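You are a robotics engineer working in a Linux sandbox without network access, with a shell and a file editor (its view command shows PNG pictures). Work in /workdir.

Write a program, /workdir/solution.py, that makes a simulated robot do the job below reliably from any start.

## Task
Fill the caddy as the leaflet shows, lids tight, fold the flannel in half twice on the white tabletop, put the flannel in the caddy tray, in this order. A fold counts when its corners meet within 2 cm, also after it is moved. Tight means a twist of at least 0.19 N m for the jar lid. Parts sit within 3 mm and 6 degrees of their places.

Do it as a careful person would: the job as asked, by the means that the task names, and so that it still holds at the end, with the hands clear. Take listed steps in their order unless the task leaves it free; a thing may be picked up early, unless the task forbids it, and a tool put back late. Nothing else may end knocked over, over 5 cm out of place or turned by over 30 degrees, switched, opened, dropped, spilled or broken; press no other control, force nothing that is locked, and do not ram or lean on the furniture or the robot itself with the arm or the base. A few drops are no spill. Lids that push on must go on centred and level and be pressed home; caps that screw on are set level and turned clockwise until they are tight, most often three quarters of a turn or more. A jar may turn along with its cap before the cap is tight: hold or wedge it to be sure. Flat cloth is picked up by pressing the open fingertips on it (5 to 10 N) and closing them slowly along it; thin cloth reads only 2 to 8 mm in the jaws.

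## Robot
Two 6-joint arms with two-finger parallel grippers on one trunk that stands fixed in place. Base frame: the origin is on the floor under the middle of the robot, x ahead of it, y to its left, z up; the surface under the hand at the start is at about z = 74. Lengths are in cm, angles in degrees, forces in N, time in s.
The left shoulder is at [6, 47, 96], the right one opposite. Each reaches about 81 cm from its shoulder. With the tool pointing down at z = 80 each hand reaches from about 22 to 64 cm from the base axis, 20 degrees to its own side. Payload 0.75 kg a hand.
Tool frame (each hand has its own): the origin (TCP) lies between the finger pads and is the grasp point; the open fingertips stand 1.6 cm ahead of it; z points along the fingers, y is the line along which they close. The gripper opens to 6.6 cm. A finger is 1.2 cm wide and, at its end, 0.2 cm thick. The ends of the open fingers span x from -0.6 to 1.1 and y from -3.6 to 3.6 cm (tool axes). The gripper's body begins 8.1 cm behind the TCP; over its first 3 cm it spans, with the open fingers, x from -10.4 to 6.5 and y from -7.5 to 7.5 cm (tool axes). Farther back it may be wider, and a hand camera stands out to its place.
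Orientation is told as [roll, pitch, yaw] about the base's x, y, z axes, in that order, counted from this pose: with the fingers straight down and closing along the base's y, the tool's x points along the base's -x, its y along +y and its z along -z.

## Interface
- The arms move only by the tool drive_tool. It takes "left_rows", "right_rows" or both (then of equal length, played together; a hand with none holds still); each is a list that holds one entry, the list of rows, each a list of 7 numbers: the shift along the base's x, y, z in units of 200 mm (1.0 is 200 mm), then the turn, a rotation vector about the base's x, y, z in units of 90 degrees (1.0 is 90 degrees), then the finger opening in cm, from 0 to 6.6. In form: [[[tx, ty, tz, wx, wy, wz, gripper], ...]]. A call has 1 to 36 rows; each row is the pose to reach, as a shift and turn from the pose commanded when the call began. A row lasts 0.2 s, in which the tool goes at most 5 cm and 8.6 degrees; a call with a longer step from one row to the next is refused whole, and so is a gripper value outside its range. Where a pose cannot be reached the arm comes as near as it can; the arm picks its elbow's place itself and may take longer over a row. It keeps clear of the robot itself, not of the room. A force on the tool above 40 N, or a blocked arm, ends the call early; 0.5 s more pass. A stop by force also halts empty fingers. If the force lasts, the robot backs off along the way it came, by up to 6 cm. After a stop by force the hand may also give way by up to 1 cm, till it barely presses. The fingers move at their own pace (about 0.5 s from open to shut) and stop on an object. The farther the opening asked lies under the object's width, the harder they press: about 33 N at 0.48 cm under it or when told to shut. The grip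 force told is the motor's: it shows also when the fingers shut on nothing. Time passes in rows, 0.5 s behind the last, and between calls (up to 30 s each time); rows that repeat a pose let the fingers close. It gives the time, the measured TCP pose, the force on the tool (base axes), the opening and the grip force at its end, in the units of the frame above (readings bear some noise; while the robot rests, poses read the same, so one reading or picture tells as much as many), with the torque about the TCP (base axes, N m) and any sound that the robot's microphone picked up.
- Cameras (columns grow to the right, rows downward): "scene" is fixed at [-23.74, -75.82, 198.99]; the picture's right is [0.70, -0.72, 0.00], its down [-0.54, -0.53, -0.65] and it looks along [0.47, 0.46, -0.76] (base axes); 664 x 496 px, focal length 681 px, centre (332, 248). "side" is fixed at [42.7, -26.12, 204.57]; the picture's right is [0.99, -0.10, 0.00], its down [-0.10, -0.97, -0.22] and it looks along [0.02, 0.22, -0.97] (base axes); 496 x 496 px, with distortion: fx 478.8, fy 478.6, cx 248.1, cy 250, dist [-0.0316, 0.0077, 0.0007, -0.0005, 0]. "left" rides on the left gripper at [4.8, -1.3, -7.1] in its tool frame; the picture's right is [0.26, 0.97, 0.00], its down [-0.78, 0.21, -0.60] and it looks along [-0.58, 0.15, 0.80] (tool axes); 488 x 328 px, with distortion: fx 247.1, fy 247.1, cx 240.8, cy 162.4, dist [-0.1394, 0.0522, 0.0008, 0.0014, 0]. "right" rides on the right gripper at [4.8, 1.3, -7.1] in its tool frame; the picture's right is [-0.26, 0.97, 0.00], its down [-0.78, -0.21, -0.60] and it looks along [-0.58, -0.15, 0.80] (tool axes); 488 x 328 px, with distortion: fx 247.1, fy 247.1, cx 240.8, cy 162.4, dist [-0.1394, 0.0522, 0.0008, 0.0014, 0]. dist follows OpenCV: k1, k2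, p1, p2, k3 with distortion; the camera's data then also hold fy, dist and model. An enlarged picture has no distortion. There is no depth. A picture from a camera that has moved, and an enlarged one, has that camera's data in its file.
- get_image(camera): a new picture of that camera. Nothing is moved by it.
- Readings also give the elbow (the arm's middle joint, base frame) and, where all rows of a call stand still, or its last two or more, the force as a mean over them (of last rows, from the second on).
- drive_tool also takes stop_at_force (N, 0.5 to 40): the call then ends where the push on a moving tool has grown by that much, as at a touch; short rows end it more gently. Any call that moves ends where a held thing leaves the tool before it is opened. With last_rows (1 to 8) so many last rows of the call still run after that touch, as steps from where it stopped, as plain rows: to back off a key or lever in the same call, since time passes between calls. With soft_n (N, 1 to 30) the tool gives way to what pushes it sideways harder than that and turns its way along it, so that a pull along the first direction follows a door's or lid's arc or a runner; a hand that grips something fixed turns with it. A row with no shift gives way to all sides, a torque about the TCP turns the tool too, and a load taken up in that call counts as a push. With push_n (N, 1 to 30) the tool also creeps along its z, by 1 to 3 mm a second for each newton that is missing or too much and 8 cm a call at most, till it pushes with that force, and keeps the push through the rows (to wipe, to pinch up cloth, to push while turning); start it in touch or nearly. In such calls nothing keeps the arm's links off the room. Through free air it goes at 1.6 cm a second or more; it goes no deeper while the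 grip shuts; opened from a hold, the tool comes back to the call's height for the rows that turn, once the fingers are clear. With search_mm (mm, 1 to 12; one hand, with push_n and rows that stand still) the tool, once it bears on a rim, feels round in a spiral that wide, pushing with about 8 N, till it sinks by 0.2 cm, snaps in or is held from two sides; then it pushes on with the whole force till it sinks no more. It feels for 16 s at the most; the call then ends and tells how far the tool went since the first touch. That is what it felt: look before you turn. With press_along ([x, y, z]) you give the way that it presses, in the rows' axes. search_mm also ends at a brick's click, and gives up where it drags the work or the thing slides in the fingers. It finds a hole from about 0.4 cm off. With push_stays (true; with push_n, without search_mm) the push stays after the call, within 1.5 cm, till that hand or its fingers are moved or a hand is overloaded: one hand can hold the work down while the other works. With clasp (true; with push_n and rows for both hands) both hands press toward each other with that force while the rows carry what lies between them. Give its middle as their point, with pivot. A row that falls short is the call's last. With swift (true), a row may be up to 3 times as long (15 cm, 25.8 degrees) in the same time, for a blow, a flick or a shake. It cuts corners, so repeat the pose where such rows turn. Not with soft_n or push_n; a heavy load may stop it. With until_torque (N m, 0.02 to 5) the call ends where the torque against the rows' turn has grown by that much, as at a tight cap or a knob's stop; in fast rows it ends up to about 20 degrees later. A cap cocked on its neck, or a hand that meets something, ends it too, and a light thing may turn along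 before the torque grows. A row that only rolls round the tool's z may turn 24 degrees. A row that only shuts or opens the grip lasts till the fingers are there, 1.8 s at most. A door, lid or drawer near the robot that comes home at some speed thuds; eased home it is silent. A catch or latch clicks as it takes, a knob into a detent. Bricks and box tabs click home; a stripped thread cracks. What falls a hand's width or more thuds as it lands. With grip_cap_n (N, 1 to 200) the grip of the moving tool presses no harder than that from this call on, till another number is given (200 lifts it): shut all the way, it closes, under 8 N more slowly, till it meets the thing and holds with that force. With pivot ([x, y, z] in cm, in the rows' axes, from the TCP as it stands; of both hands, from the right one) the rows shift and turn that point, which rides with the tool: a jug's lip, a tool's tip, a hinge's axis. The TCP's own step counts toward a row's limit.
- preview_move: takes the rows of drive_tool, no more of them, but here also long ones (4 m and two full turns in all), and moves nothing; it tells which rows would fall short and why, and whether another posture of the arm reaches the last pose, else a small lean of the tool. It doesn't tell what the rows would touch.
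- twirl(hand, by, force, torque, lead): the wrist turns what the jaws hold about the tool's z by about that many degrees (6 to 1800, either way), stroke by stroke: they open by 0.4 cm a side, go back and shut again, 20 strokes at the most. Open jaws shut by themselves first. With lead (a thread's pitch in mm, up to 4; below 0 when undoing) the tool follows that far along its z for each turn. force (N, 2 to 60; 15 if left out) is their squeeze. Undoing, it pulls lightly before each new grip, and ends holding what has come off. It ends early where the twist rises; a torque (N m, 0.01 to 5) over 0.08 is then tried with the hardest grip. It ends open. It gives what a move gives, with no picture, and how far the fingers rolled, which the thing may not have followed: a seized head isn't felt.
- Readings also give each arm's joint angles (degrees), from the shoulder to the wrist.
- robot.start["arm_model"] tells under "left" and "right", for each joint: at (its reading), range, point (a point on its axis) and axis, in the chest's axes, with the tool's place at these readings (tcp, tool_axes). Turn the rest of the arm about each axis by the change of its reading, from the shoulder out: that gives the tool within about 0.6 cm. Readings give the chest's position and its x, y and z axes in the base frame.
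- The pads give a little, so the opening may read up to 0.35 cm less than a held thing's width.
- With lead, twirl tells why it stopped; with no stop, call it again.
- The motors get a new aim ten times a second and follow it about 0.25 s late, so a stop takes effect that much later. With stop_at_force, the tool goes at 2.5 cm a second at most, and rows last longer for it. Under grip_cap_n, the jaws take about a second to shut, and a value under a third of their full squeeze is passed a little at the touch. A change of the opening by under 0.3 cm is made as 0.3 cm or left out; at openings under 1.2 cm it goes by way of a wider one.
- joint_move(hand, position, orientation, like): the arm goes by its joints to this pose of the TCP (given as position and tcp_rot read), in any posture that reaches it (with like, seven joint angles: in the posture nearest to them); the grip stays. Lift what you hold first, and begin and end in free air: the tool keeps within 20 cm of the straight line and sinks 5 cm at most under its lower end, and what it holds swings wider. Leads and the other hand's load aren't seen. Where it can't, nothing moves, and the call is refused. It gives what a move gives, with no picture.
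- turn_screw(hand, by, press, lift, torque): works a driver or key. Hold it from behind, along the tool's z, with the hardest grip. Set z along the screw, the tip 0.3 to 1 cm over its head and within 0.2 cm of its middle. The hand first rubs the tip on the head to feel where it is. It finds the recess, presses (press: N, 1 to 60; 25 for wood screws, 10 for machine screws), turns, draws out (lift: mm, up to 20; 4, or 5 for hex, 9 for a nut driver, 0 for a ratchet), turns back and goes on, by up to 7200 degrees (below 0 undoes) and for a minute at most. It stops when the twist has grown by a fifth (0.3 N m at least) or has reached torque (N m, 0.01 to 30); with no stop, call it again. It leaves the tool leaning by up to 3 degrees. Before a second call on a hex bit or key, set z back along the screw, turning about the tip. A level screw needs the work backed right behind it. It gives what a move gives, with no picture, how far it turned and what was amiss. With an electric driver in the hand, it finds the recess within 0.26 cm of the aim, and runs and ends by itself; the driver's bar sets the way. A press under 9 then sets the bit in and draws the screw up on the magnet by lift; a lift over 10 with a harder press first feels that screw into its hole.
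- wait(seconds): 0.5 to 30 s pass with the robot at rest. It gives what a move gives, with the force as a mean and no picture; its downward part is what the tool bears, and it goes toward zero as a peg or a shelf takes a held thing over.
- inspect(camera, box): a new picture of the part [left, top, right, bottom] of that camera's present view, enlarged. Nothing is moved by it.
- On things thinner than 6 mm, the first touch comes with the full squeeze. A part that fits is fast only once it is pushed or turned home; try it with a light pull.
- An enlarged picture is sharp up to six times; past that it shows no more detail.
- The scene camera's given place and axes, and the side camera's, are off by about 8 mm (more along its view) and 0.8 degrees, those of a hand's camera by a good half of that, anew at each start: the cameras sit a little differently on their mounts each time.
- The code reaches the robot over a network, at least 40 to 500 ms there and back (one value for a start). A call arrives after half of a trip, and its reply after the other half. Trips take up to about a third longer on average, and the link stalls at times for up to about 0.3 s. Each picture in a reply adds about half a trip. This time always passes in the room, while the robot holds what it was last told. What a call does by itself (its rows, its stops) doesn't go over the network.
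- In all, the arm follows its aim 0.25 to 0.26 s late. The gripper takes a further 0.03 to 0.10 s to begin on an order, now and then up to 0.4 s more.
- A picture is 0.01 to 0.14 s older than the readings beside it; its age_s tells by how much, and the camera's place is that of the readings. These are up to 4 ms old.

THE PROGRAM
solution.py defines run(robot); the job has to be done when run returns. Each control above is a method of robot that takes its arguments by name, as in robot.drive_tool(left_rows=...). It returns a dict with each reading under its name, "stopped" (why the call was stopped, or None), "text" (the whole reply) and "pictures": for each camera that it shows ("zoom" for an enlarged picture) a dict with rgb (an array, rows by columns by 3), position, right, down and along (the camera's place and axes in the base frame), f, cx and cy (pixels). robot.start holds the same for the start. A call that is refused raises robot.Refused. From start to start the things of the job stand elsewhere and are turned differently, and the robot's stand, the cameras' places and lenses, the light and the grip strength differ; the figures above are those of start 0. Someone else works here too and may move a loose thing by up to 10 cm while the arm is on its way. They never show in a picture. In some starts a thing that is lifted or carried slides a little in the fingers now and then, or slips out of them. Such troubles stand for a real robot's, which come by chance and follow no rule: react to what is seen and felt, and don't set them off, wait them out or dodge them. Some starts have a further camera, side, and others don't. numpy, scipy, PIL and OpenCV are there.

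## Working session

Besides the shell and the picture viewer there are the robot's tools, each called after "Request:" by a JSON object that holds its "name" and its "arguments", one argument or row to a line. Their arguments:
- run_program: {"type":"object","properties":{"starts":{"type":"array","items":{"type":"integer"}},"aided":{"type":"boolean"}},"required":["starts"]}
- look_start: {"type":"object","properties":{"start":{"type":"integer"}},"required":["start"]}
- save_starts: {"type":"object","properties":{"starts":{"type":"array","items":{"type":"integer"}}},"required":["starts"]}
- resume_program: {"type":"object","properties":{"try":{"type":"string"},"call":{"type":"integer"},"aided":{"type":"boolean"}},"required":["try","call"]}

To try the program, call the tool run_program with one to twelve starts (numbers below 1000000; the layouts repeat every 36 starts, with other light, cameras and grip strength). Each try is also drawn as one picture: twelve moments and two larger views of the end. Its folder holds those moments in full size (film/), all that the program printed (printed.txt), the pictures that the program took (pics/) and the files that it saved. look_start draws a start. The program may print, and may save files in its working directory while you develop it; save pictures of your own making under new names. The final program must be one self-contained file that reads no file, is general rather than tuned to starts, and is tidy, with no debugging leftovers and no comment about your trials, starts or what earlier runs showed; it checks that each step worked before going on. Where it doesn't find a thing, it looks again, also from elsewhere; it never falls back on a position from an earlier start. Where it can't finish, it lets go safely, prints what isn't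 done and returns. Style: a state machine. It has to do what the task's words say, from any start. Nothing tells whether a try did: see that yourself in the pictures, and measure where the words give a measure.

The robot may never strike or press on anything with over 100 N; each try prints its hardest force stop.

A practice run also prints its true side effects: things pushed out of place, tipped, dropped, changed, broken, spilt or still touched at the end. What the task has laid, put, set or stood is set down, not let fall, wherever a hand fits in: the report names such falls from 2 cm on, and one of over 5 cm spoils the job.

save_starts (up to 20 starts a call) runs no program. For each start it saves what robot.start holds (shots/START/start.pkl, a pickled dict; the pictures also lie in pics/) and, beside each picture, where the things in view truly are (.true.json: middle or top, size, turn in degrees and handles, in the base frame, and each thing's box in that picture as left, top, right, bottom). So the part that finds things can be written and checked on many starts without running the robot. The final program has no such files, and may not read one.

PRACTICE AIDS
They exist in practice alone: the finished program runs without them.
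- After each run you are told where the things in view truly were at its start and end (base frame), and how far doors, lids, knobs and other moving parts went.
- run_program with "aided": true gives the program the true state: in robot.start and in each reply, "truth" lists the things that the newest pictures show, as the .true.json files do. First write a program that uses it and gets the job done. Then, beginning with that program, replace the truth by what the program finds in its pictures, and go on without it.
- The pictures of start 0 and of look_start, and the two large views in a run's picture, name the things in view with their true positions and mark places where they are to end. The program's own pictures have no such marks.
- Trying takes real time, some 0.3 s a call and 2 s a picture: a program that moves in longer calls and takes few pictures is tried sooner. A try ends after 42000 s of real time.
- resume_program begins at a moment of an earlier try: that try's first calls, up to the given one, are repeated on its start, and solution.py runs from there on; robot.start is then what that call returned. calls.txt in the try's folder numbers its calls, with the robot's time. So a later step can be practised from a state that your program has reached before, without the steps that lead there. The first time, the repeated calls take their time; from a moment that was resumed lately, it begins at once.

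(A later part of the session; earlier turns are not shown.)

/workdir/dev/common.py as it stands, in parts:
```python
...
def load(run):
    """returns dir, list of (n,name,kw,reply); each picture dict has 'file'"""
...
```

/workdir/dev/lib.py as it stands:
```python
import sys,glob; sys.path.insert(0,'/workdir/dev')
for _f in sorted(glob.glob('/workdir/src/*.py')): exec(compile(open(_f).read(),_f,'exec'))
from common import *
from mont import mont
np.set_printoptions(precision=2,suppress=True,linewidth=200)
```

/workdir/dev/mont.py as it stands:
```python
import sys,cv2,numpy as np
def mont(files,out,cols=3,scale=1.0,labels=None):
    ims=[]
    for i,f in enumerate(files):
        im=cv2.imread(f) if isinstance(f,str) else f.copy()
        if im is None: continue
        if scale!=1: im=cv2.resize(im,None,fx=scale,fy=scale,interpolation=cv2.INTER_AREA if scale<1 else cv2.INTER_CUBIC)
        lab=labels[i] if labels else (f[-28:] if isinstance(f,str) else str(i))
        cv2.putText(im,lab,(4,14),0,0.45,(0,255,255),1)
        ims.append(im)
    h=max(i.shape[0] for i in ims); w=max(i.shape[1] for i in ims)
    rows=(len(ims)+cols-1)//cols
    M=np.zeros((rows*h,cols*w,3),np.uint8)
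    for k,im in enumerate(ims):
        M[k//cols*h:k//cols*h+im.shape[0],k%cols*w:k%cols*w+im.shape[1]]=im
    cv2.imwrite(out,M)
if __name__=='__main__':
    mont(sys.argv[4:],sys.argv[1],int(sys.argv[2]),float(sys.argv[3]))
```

```bash
cd /workdir; for d in runs/018_*; do echo $d; grep -E "VAR|width|f3|f7|GAP|STOP" $d/debug.txt; done; python3 dev/mont.py view/m.png 6 0.42 $(for n in g3 g5 g7 g9; do for d in runs/018_*; do echo $d/$n.jpg; done; done)
```

```text
runs/018_start105
VAR 0 {'side': 4, 'w': 4.2, 'w2': 5, 'F': 7}
width  0.2 0.22 [-0.12  0.03  0.  ] [-0.12 -0.01 -0.08] [ 0.   -0.08  0.  ] [ 0.21  0.07 -0.08]
f3 [ 41.3   16.18  76.7   41.07 -13.32  76.8   42.17 -13.33  76.7   42.5   16.27  76.6 ] 0.08
GAP1 [ 0.5 -0.   0.2] [0.5 0.1 0.1]
width  0.48 [ 0.01  0.05 -0.24] [ 0.11 -0.03 -0.23]
f7 [37.52  5.31 76.   35.88  0.22 75.   38.19  2.   75.7  37.43  6.71 76.9 ] 0.11
GAP2 [-1.17  3.71  0.    0.    0.    0.    2.39 -0.72  0.   -0.77  3.71  0.1 ] 5.69
runs/018_start141
VAR 3 {'side': 5.5, 'w': 4.2, 'w2': 5, 'F': 7}
width  0.22 0.22 [-0.1   0.04  0.  ] [ 0.14  0.08 -0.09] [ 0.14 -0.06  0.01] [-0.02  0.25 -0.1 ]
f3 [ 41.5   17.36  78.6   41.45 -12.15  76.6   43.54 -13.26  76.9   43.29  15.74  76.6 ] 0.1
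GAP1 [ 2.29 -0.92  0.  ] [ 1.49 -0.91  0.  ]
width  0.92 [-0.08  0.19 -0.21] [-0.07  0.15 -0.22]
f7 [33.66 12.72 74.1  34.99 -6.79 74.1  40.27  2.47 76.1  38.89  5.08 77.1 ] 0.19
GAP2 [ 4.45 17.46  0.    0.    0.    0.    7.3  11.04  0.1   7.09 10.54  2.  ] 18.02
runs/018_start177
VAR 1 {'side': 4, 'w': 5, 'w2': 6.4, 'F': 7}
width  0.21 0.21 [-0.04 -0.07 -0.1 ] [-0.1   0.05 -0.15] [ 0.12 -0.02 -0.13] [-0.01  0.09 -0.16]
f3 [ 40.49  16.48  76.8   40.84 -12.92  77.    41.83 -13.03  76.7   42.19  16.67  76.6 ] 0.09
GAP1 [0.8  0.19 0.1 ] [1.3  0.09 0.  ]
width  0.86 [-0.02  0.2  -0.34] [ 0.09 -0.03 -0.34]
f7 [35.86 12.72 74.1  37.67 -8.89 74.1  41.37  2.17 76.5  41.39  5.37 78.7 ] 0.2
GAP2 [ 2.77 19.18  0.    0.    0.    0.    3.53 15.37  0.6   4.73 14.86  1.7 ] 19.38
runs/018_start213
VAR 2 {'side': 4, 'w': 4.2, 'w2': 6.4, 'F': 11}
width  0.19 0.19 [-0.06 -0.    0.14] [-0.18 -0.02 -0.1 ] [ 0.11 -0.18  0.15] [ 0.08  0.11 -0.12]
f3 [ 41.71  16.26  76.4   41.28 -13.24  76.8   41.88 -13.35  76.7   43.01  16.25  76.3 ] 0.08
GAP1 [ 0.5 -0.   0.2] [0.4 0.1 0.2]
width stopped in row 6 (left hand): the held t 0.7 [-0.    0.28 -0.09] [0.09 0.   0.17]
f7 [41.2   1.86 78.7  41.5   1.66 75.7  41.2   1.16 77.4  40.91  2.76 78.7 ] 0.1
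GAP2 [ 0.18 -2.4   0.    0.    0.    0.   -0.22 -2.4  -0.4   0.08 -2.2   0.1 ] 2.44
runs/018_start33
VAR 5 {'side': 5.5, 'w': 4.2, 'w2': 6.4, 'F': 11}
width  0.2 0.2 [-0.1   0.01  0.02] [-0.15 -0.12 -0.13] [0.13 0.02 0.03] [ 0.04 -0.11 -0.11]
f3 [ 41.98  16.5   76.6   41.38 -12.89  76.5   42.78 -13.    76.4   42.28  16.2   76.3 ] 0.07
GAP1 [ 1.4  -0.01  0.  ] [ 0.8  -0.21  0.2 ]
width stopped in row 6 (left hand): the held t 0.36 [-0.09  0.19 -0.22] [0.02 0.03 0.1 ]
f7 [40.28  2.21 78.6  40.09  2.52 75.8  40.57 -0.39 77.1  41.38  2.01 78.6 ] 0.09
GAP2 [ 0.78 -2.51  0.    0.    0.    0.    1.98 -2.91 -0.3   1.88 -2.61  0.  ] 3.54
runs/018_start69
VAR 4 {'side': 5.5, 'w': 5, 'w2': 6.4, 'F': 7}
width  0.23 0.21 [-0.08  0.   -0.04] [-0.02 -0.01 -0.14] [ 0.07  0.01 -0.04] [ 0.19  0.03 -0.15]
f3 [ 39.01  16.76  79.2   41.89 -11.76  76.5   43.18 -12.57  76.5   40.91  16.15  76.6 ] 0.09
GAP1 [ 3.79 -0.73  0.  ] [ 1.39 -0.91  0.  ]
width  0.87 [-0.15  0.   -0.26] [-0.07 -0.05 -0.26]
f7 [35.18 12.19 74.1  35.64 -5.51 74.1  39.39  1.06 75.4  38.72  5.56 76.8 ] 0.18
GAP2 [ 4.81 13.76  0.    0.    0.    0.    6.27  9.25  0.    9.65  6.73  0.  ] 14.58
```

View /workdir/view/m.png

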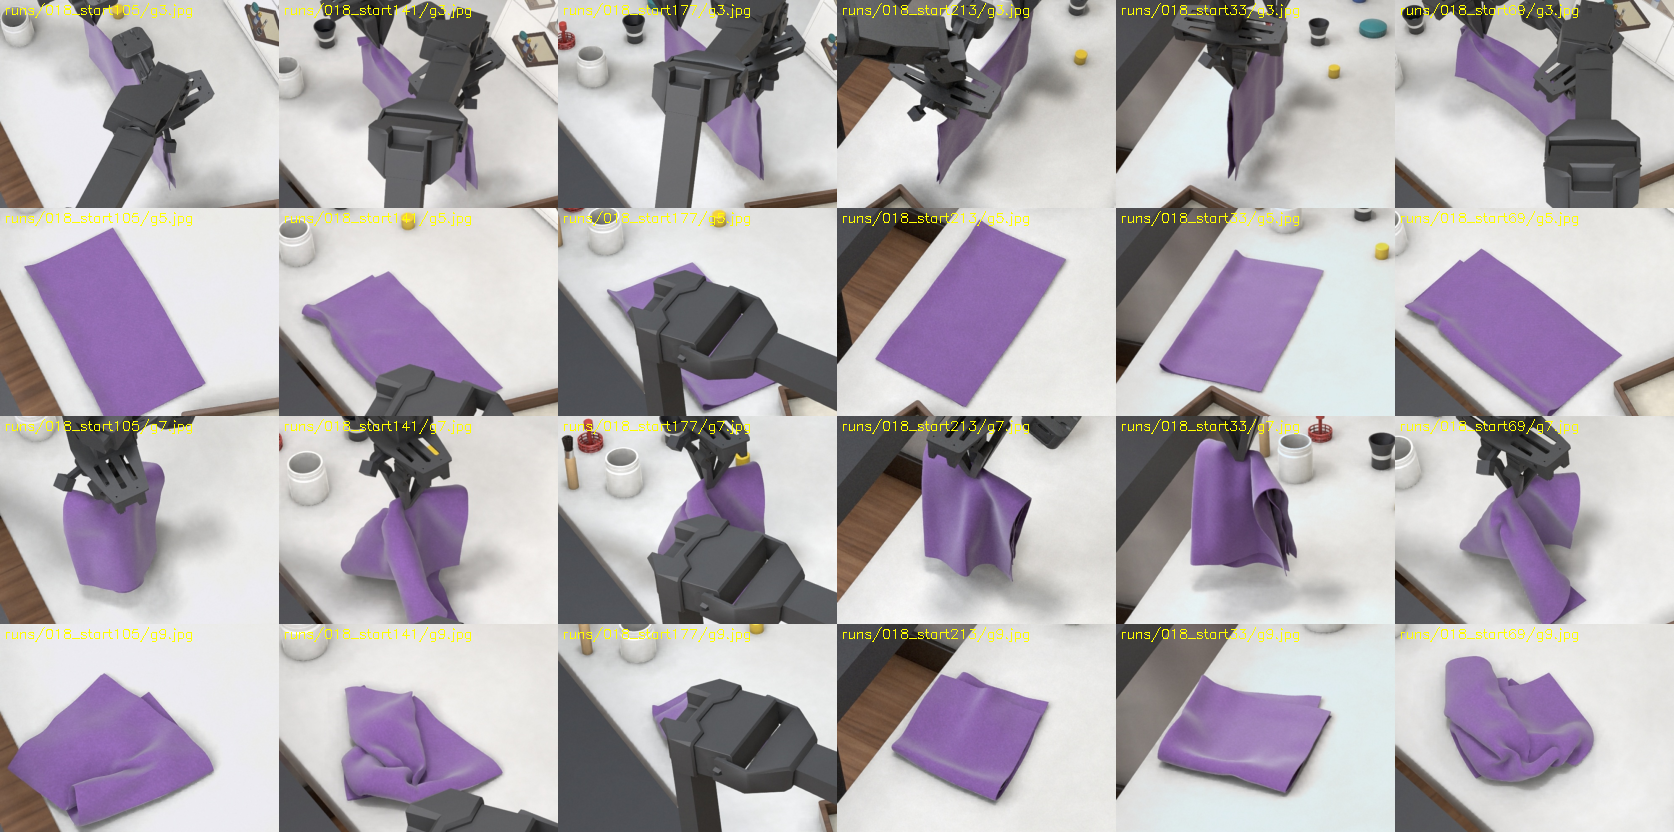

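```bash
cd /workdir; for d in runs/018_*; do echo $d; grep -E "^f[56]" $d/debug.txt; done; cd dev; python3 -c "
from lib import *
for s in (213,69):
  d,L=load('018_start%d'%s)
  for e in L[28:42]:
    r=e[3]
    if 'left_position' in r: print(e[0],r['t'],r['left_position'],r['left_grip_width'],r['left_grasp_force'],r['left_contact_force'],r.get('stopped'))
"
```

```text
runs/018_start105
f5 [ 41.51  16.98  74.1   41.48 -12.93  74.1   41.98 -12.83  74.2   42.01  16.97  74.3 ] 0.5
f6 [ 41.09  14.88  74.1   40.49 -11.82  74.1   41.09 -11.32  74.2   41.59  14.87  74.3 ] 0.43
runs/018_start141
f5 [ 39.7   17.57  74.1   40.25 -12.14  74.1   41.74 -13.05  74.1   41.99  16.65  74.1 ] 0.51
f6 [ 39.69  15.67  74.1   40.26 -10.64  74.1   41.55 -11.35  74.1   42.08  14.75  74.1 ] 0.44
runs/018_start177
f5 [ 40.99  16.88  74.1   40.24 -12.82  74.1   41.54 -12.73  74.1   41.79  17.07  74.2 ] 0.5
f6 [ 40.97  14.68  74.1   40.25 -11.62  74.1   41.96 -10.33  74.1   41.68  14.97  74.2 ] 0.43
runs/018_start213
f5 [ 41.82  16.96  74.1   41.49 -12.94  74.1   41.89 -12.85  74.3   42.32  16.95  74.3 ] 0.51
f6 [ 41.9   14.46  74.1   41.49 -12.14  74.1   42.1  -11.25  74.2   42.3   14.55  74.3 ] 0.44
runs/018_start33
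f5 [ 41.08  16.91  74.1   41.28 -12.69  74.1   42.08 -12.9   74.3   42.48  16.9   74.1 ] 0.51
f6 [ 41.46  14.21  74.1   41.49 -11.89  74.1   42.29 -11.3   74.2   42.96  14.1   74.1 ] 0.43
runs/018_start69
f5 [ 38.22  17.97  74.1   40.89 -11.65  74.1   42.28 -12.57  74.1   42.02  17.24  74.1 ] 0.54
f6 [ 38.31  16.47  74.1   40.7  -10.15  74.1   42.3  -10.57  74.1   41.8   15.34  74.1 ] 0.48
29 53.9 [34.89, 2.44, 85.62] 3.96 0.0 [-7.7, 12.3, -1.2] None
30 55.4 [35.05, 2.36, 78.01] 6.36 0.1 [1.0, -3.1, 3.4] None
31 56.6 [35.03, 2.45, 76.42] 6.36 0.0 [2.0, -2.6, 3.4] None
32 57.8 [34.98, 2.66, 75.65] 6.34 0.0 [-3.8, 7.1, 14.5] None
33 61.2 [34.97, 2.39, 75.65] 1.63 0.1 [2.9, -4.5, 1.4] stopped in row 6 (left hand): the held thing left the tool; the commanded pose is now the measured one
34 62.7 [35.07, 2.38, 75.91] 0.7 22.3 [-2.3, 5.9, 1.3] None
37 66.8 [35.39, 2.0, 92.67] 0.65 19.5 [0.6, -1.0, -5.1] None
41 70.7 [32.35, 12.89, 91.51] 0.65 19.6 [7.4, -10.3, -0.2] None
29 58.4 [34.03, 2.65, 85.72] 4.03 0.0 [-6.4, 12.1, 0.3] None
30 59.8 [34.06, 2.55, 78.1] 6.42 0.0 [2.2, -1.3, 2.5] None
31 60.8 [33.78, 2.55, 76.47] 6.42 0.0 [1.2, -1.8, 3.2] None
32 61.9 [33.76, 2.62, 75.67] 6.42 0.2 [-5.3, 8.2, 6.8] None
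33 66.7 [33.84, 2.57, 75.67] 0.87 21.8 [-4.5, 7.1, 5.8] None
36 70.6 [33.79, 2.77, 91.78] 0.86 22.2 [0.0, 0.1, -4.7] None
40 73.7 [32.16, 13.17, 91.19] 0.86 22.6 [7.8, -9.8, -0.7] None
41 78.7 [31.85, -1.6, 76.76] 0.86 22.4 [-6.6, 11.7, 3.7] None
```

```bash
cd /workdir && wc -l src/*.py dev/*.py && cat src/00_head.py src/10_geometry.py src/15_kinematics.py
```

```text
   15 src/00_head.py
   92 src/10_geometry.py
   48 src/15_kinematics.py
  201 src/20_arm.py
  199 src/30_view.py
  101 src/35_caddy.py
  121 src/40_eyes.py
   27 dev/calib0.py
   76 dev/cl0.py
   33 dev/common.py
   22 dev/exp1.py
   38 dev/exp10.py
   26 dev/exp11.py
   21 dev/exp2.py
   28 dev/exp3.py
   22 dev/exp4.py
   17 dev/exp5.py
   23 dev/exp6.py
   36 dev/exp7.py
   25 dev/exp8.py
   23 dev/exp9.py
   19 dev/exp_base.py
   27 dev/harness.py
   43 dev/kin0.py
    5 dev/lib.py
   18 dev/mont.py
   93 dev/pnp0.py
   18 dev/rect.py
   13 dev/t1.py
   12 dev/t2.py
   25 dev/t3.py
   34 dev/t4.py
   10 dev/t5.py
    9 dev/t6.py
   17 dev/t7.py
   18 dev/t8.py
 1555 total
"""Fill the care caddy, fold the flannel twice and lay it in the caddy's tray."""

import math
from collections import namedtuple

import cv2
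import numpy as np
from scipy.optimize import least_squares
from scipy.spatial.transform import Rotation

TABLE_Z = 74.0


class Trouble(Exception):
    """A step did not work."""
# ---------------------------------------------------------------- geometry

UP = np.array([0.0, 0.0, 1.0])
HAND_DOWN = np.diag([-1.0, 1.0, -1.0])


def frame(rotation=None, origin=(0.0, 0.0, 0.0)):
    pose = np.eye(4)
    pose[:3, 3] = origin
    if rotation is not None:
        pose[:3, :3] = rotation
    return pose


def turn(vector):
    """Rotation matrix of a rotation vector in radians."""
    return cv2.Rodrigues(np.asarray(vector, float))[0]


def turn_of(rotation):
    return Rotation.from_matrix(rotation).as_rotvec()


def rot_x(angle):
    c, s = math.cos(angle), math.sin(angle)
    return np.array([[1, 0, 0], [0, c, -s], [0, s, c]])


def rot_y(angle):
    c, s = math.cos(angle), math.sin(angle)
    return np.array([[c, 0, s], [0, 1, 0], [-s, 0, c]])


def rot_z(angle):
    c, s = math.cos(angle), math.sin(angle)
    return np.array([[c, -s, 0], [s, c, 0], [0, 0, 1]])


def nudge(step):
    """Pose made of a shift (cm) and a rotation vector (degrees)."""
    return frame(turn(np.radians(step[3:6])), step[:3])


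def shifted(pose, by):
    return frame(pose[:3, :3], pose[:3, 3] + by)


def inverse(pose):
    return frame(pose[:3, :3].T, -pose[:3, :3].T @ pose[:3, 3])


def carry(pose, points):
    return np.asarray(points, float) @ pose[:3, :3].T + pose[:3, 3]


def length(vector):
    return np.linalg.norm(vector, axis=-1)


def unit(vector):
    return vector / np.maximum(length(vector), 1e-9)[..., None]


def heading(vector):
    return math.atan2(vector[1], vector[0])


def toward(angle):
    return np.array([math.cos(angle), math.sin(angle), 0.0])


def at_height(point, z):
    return np.array([point[0], point[1], z], float)


def wrap(angle):
    return (angle + math.pi) % (2 * math.pi) - math.pi


def angle_between(a, b):
    return math.degrees(math.acos(np.clip(np.dot(unit(a), unit(b)), -1, 1)))


def swing(a, b):
    """Rotation vector of the shortest turn from direction a to direction b."""
    return unit(np.cross(a, b)) * math.radians(angle_between(a, b))


def hand_rotation(yaw, lean=0.0, lean_heading=None):
    """Fingers down, turned by yaw, then tipped by lean toward lean_heading."""
    way = toward(yaw if lean_heading is None else lean_heading)
    return turn(np.cross(way, UP) * lean) @ rot_z(yaw) @ HAND_DOWN
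class Kinematics:
    """A six-joint arm: waist, shoulder, elbow and a roll-pitch-roll wrist."""

    FLANGE = np.array([[0.0, 0.0, 1.0], [0.0, 1.0, 0.0], [-1.0, 0.0, 0.0]])

    def __init__(self, model, chest):
        points = np.array(model["point"])
        self.shoulder = points[1] + chest
        upper = points[3] - points[1]
        self.upper = length(upper)
        self.bend = math.atan2(length(upper[:2]), upper[2]) - math.radians(model["at"][1])
        self.fore = length(points[5] - points[3])
        self.hand = length(np.array(model["tcp"]) - points[5])
        limits = np.radians(np.delete(model["range"], 2, axis=0))
        self.low, self.high = limits[:, 0], limits[:, 1]

    def chain(self, q):
        """The tool's pose, the joints' axes and a point on each axis."""
        waist = rot_z(q[0])
        elbow = self.shoulder + waist @ rot_y(q[1] + self.bend)[:, 2] * self.upper
        forearm = waist @ rot_y(q[1] + q[2] - math.pi / 2)
        wrist = elbow + forearm[:, 0] * self.fore
        hand = forearm @ rot_x(q[3]) @ rot_y(q[4])
        pose = frame(hand @ rot_x(q[5]) @ self.FLANGE, wrist + hand[:, 0] * self.hand)
        axes = np.array([UP, waist[:, 1], waist[:, 1], forearm[:, 0], hand[:, 1], hand[:, 0]])
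        return pose, axes, np.array([self.shoulder, self.shoulder, elbow, wrist, wrist, wrist])

    def forward(self, q):
        return self.chain(q)[0]

    def backward(self, pose):
        """Elbow-up joint angles; a pose out of reach gives a stretched arm."""
        wrist = pose[:3, 3] - pose[:3, 2] * self.hand - self.shoulder
        span = min(length(wrist), self.upper + self.fore - 1e-6)
        rise = math.atan2(length(wrist[:2]), wrist[2])
        a, b = self.upper, self.fore
        at_shoulder = math.acos(np.clip((a * a + span * span - b * b) / (2 * a * span), -1, 1))
        at_elbow = math.acos(np.clip((span * span - a * a - b * b) / (2 * a * b), -1, 1))
        q = [heading(wrist), rise - at_shoulder - self.bend, at_elbow + self.bend]
        w = (rot_z(q[0]) @ rot_y(q[1] + q[2] - math.pi / 2)).T @ pose[:3, :3] @ self.FLANGE.T
        return np.array(q + [math.atan2(w[1, 0], -w[2, 0]), math.acos(np.clip(w[0, 0], -1, 1)),
                             math.atan2(w[0, 1], w[0, 2])])

    def torques(self, q, force, point=None):
        """Joint torques (N m) from a force (N) at a point of the hand."""
        pose, axes, pivots = self.chain(q)
        point = pose[:3, 3] if point is None else point
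        return (axes * np.cross((point - pivots) / 100, force)).sum(1)
```

```bash
cd /workdir && cat src/20_arm.py
```

```text
class Arm:
    """One arm: where it truly is, and which commands take it to a pose.

    The joints read off by constant angles (zero) and the camera sits a little
    off its given place (mount); both are found by calibration. Each joint also
    rests beside its command, by its sag under gravity and by its friction.
    """

    OPEN = 6.6
    SAG = np.radians([0.0, 0.14, 0.11, 0.42, 0.40, 0.0])
    FRICTION = np.radians([0.14, 0.19, 0.10, 0.15, 0.18, 0.16])
    LOAD_FRICTION = np.radians([0.0, 0.08, 0.08, 0.0, 0.0, 0.0])

    def __init__(self, side, start):
        self.side = side
        self.kin = Kinematics(start["arm_model"][side], np.array(start["chest position"]))
        self.read(start)
        self.zero = np.zeros(6)
        self.given_mount = inverse(self.kin.forward(self.q)) @ given_pose(start["pictures"][side])
        self.mount = self.given_mount
        self.lag = self.slack(self.q)[0]
        self.grip = self.OPEN

    def read(self, reply):
        side = self.side
        turned = Rotation.from_euler("xyz", reply[side + "_tcp_rot"], degrees=True).as_matrix()
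        self.q = self.kin.backward(frame(turned @ HAND_DOWN, reply[side + "_position"]))
        self.width = reply[side + "_grip_width"]
        self.force = np.array(reply.get(side + "_mean force") or reply[side + "_contact_force"])

    @property
    def pose(self):
        return self.pose_at(self.q)

    @property
    def place(self):
        return self.pose[:3, 3]

    def pose_at(self, q):
        return self.kin.forward(q + self.zero)

    def joints_for(self, pose):
        return self.kin.backward(pose) - self.zero

    def reaches(self, pose, elbow=32.0):
        """Whether the pose is in reach, clear of joint limits and of a stretched elbow."""
        q = self.joints_for(pose)
        margin = np.radians([5, 3, 3, 95, 4, 6])
        return bool(np.all(q > self.kin.low + margin) and np.all(q < self.kin.high - margin)
                    and math.radians(elbow) < q[2] < math.radians(152) and q[4] > 0.25)

    def bearing(self, point):
        return heading(point - self.kin.shoulder)

    def slack(self, q):
        """Middle and half width of the band in which a command moves no joint."""
        pose, axes, pivots = self.kin.chain(q)
        weights = ((7.8, (pivots[1] + pivots[2]) / 2, 2), (7.8, (pivots[2] + pivots[3]) / 2, 3),
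                   (8.8, pivots[4] + 9.0 * pose[:3, 2] - 1.5 * pose[:3, 0], 6))
        load = np.zeros(6)
        for weight, point, joints in weights:
            load[:joints] += (axes * np.cross((point - pivots) / 100, -weight * UP)).sum(1)[:joints]
        return -self.SAG * load, self.FRICTION + self.LOAD_FRICTION * np.abs(load)

    def line(self, goal, pace, start=None, least=2):
        """Joint angles, one set a row, along a straight line with a soft start and end."""
        q0 = self.q if start is None else start
        q1, begin = self.joints_for(goal), self.pose_at(q0)
        shift = goal[:3, 3] - begin[:3, 3]
        tip = swing(begin[:3, 2], goal[:3, 2])
        turning = math.degrees(length(tip) + abs(q1[5] - q0[5]) / 2)
        count = max(least, math.ceil(1.3 * max(length(shift) / pace, turning / min(7.0, 3 * pace))))
        steps = np.minimum(np.minimum(np.arange(1, count + 1), np.arange(count, 0, -1)),
                           max(1.0, count / 4))
        path = []
        for part in np.cumsum(steps) / steps.sum():
            pose = frame(turn(tip * part) @ begin[:3, :3], begin[:3, 3] + shift * part)
            path.append(np.append(self.joints_for(pose)[:5], q0[5] + (q1[5] - q0[5]) * part))
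        return path

    def route(self, goals, pace):
        path = []
        for goal in goals:
            path += self.line(goal, pace, path[-1] if path else None)
        return path

    def commands(self, path):
        """Joint commands that make the joints follow the path despite sag and friction."""
        middle, half = self.slack(self.q)
        side = np.clip((self.lag - middle) / half, -1, 1)
        result, before = [], self.q
        for q in path:
            side = np.clip(side + (q - before) / math.radians(0.04), -1, 1)
            middle, half = self.slack(q)
            result.append(q + middle + half * side)
            before = q
        return result

    def relax(self, gain):
        """In free air the lag lies within the slack: draw the estimate toward it."""
        middle, half = self.slack(self.q)
        self.lag += gain * (np.clip(self.lag, middle - half, middle + half) - self.lag)


class Rig:
    """Both arms, and the calls that move them."""

    def __init__(self, robot):
        self.robot = robot
        self.left = Arm("left", robot.start)
        self.right = Arm("right", robot.start)
        self.arms = (self.left, self.right)

    def other(self, arm):
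        return self.right if arm is self.left else self.left

    def call(self, name, **arguments):
        aims = [arm.q + arm.lag for arm in self.arms]
        reply = getattr(self.robot, name)(**arguments)
        for arm, aim in zip(self.arms, aims):
            arm.read(reply)
            arm.lag = aim - arm.q
        return reply

    def play(self, commands, grips=None, **options):
        """Send joint commands ({arm: one a row}); returns why the arms stopped early, or None."""
        arms = list(commands)
        count = max(len(commands[arm]) for arm in arms)
        tracks = {}
        for arm in arms:
            grip = np.atleast_1d((grips or {}).get(arm, arm.grip))
            tracks[arm] = np.array([np.append(commands[arm][min(k, len(commands[arm]) - 1)],
                                              grip[min(k, len(grip) - 1)]) for k in range(count)])
        tracks = self.subdivide(tracks)
        while len(tracks[arms[0]]):
            rows = {arm: self.rows(arm, tracks[arm][:36]) for arm in arms}
            count = min(len(some) for some in rows.values())
            reply = self.call("drive_tool", **{arm.side + "_rows": [rows[arm][:count]] for arm in arms},
                              **options)
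            for arm in arms:
                arm.grip = float(tracks[arm][count - 1, 6])
                arm.lag = tracks[arm][count - 1, :6] - arm.q
                tracks[arm] = tracks[arm][count:]
            if reply["stopped"]:
                for arm in arms:
                    arm.lag = np.zeros(6)
                return reply["stopped"]
        return None

    @staticmethod
    def subdivide(tracks):
        """Put in rows wherever a step would be longer than the robot takes."""
        last = {arm: np.append(arm.q + arm.lag, tracks[arm][0, 6]) for arm in tracks}
        result = {arm: [] for arm in tracks}
        for rows in zip(*tracks.values()):
            need = 1
            for arm, row in zip(tracks, rows):
                step = inverse(arm.kin.forward(last[arm])) @ arm.kin.forward(row)
                need = max(need, math.ceil(length(step[:3, 3]) / 4.6),
                           math.ceil(math.degrees(length(turn_of(step[:3, :3]))) / 8.0))
            for arm, row in zip(tracks, rows):
                result[arm] += list(np.linspace(last[arm], row, need + 1)[1:])
                last[arm] = row
        return {arm: np.array(rows) for arm, rows in result.items()}

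    @staticmethod
    def rows(arm, track):
        """The track's first rows, as far as they stay within a half turn."""
        base, rows = arm.kin.forward(arm.q + arm.lag), []
        for row in track:
            pose = arm.kin.forward(row)
            turned = np.degrees(turn_of(pose[:3, :3] @ base[:3, :3].T))
            if length(turned) > 170:
                break
            rows.append([float(v) for v in (*(pose[:3, 3] - base[:3, 3]) / 20, *turned / 90,
                                            np.clip(row[6], 0, Arm.OPEN))])
        return rows

    def follow(self, paths, grips=None, touching=False, **options):
        """Run joint paths ({arm: path}); a stop is a trouble."""
        stop = self.play({arm: arm.commands(path) for arm, path in paths.items()}, grips, **options)
        if stop:
            raise Trouble(stop)
        if not touching:
            for arm in paths:
                arm.relax(0.6)

    def move(self, arm, *goals, pace=3.5, grip=None, touching=False):
        self.follow({arm: arm.route(goals, pace)}, None if grip is None else {arm: grip}, touching)

    def settle(self, arm, goal, tip=0.0, within=0.05, tries=6):
        """Correct the hand until the point that far ahead of the TCP is on its goal."""
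        for attempt in range(tries + 1):
            miss = carry(goal, tip * UP) - carry(arm.pose, tip * UP)
            if (length(miss[:2]) < within and abs(miss[2]) < 3 * within) or attempt == tries:
                return length(miss[:2])
            self.follow({arm: arm.line(goal, 1.0, least=3)})

    def set_grip(self, arm, width, rows=2, **options):
        widths = np.linspace(arm.grip, width, rows + 1)[1:] if rows > 2 else width
        return self.play({arm: [arm.q + arm.lag] * rows}, {arm: widths}, **options)
```

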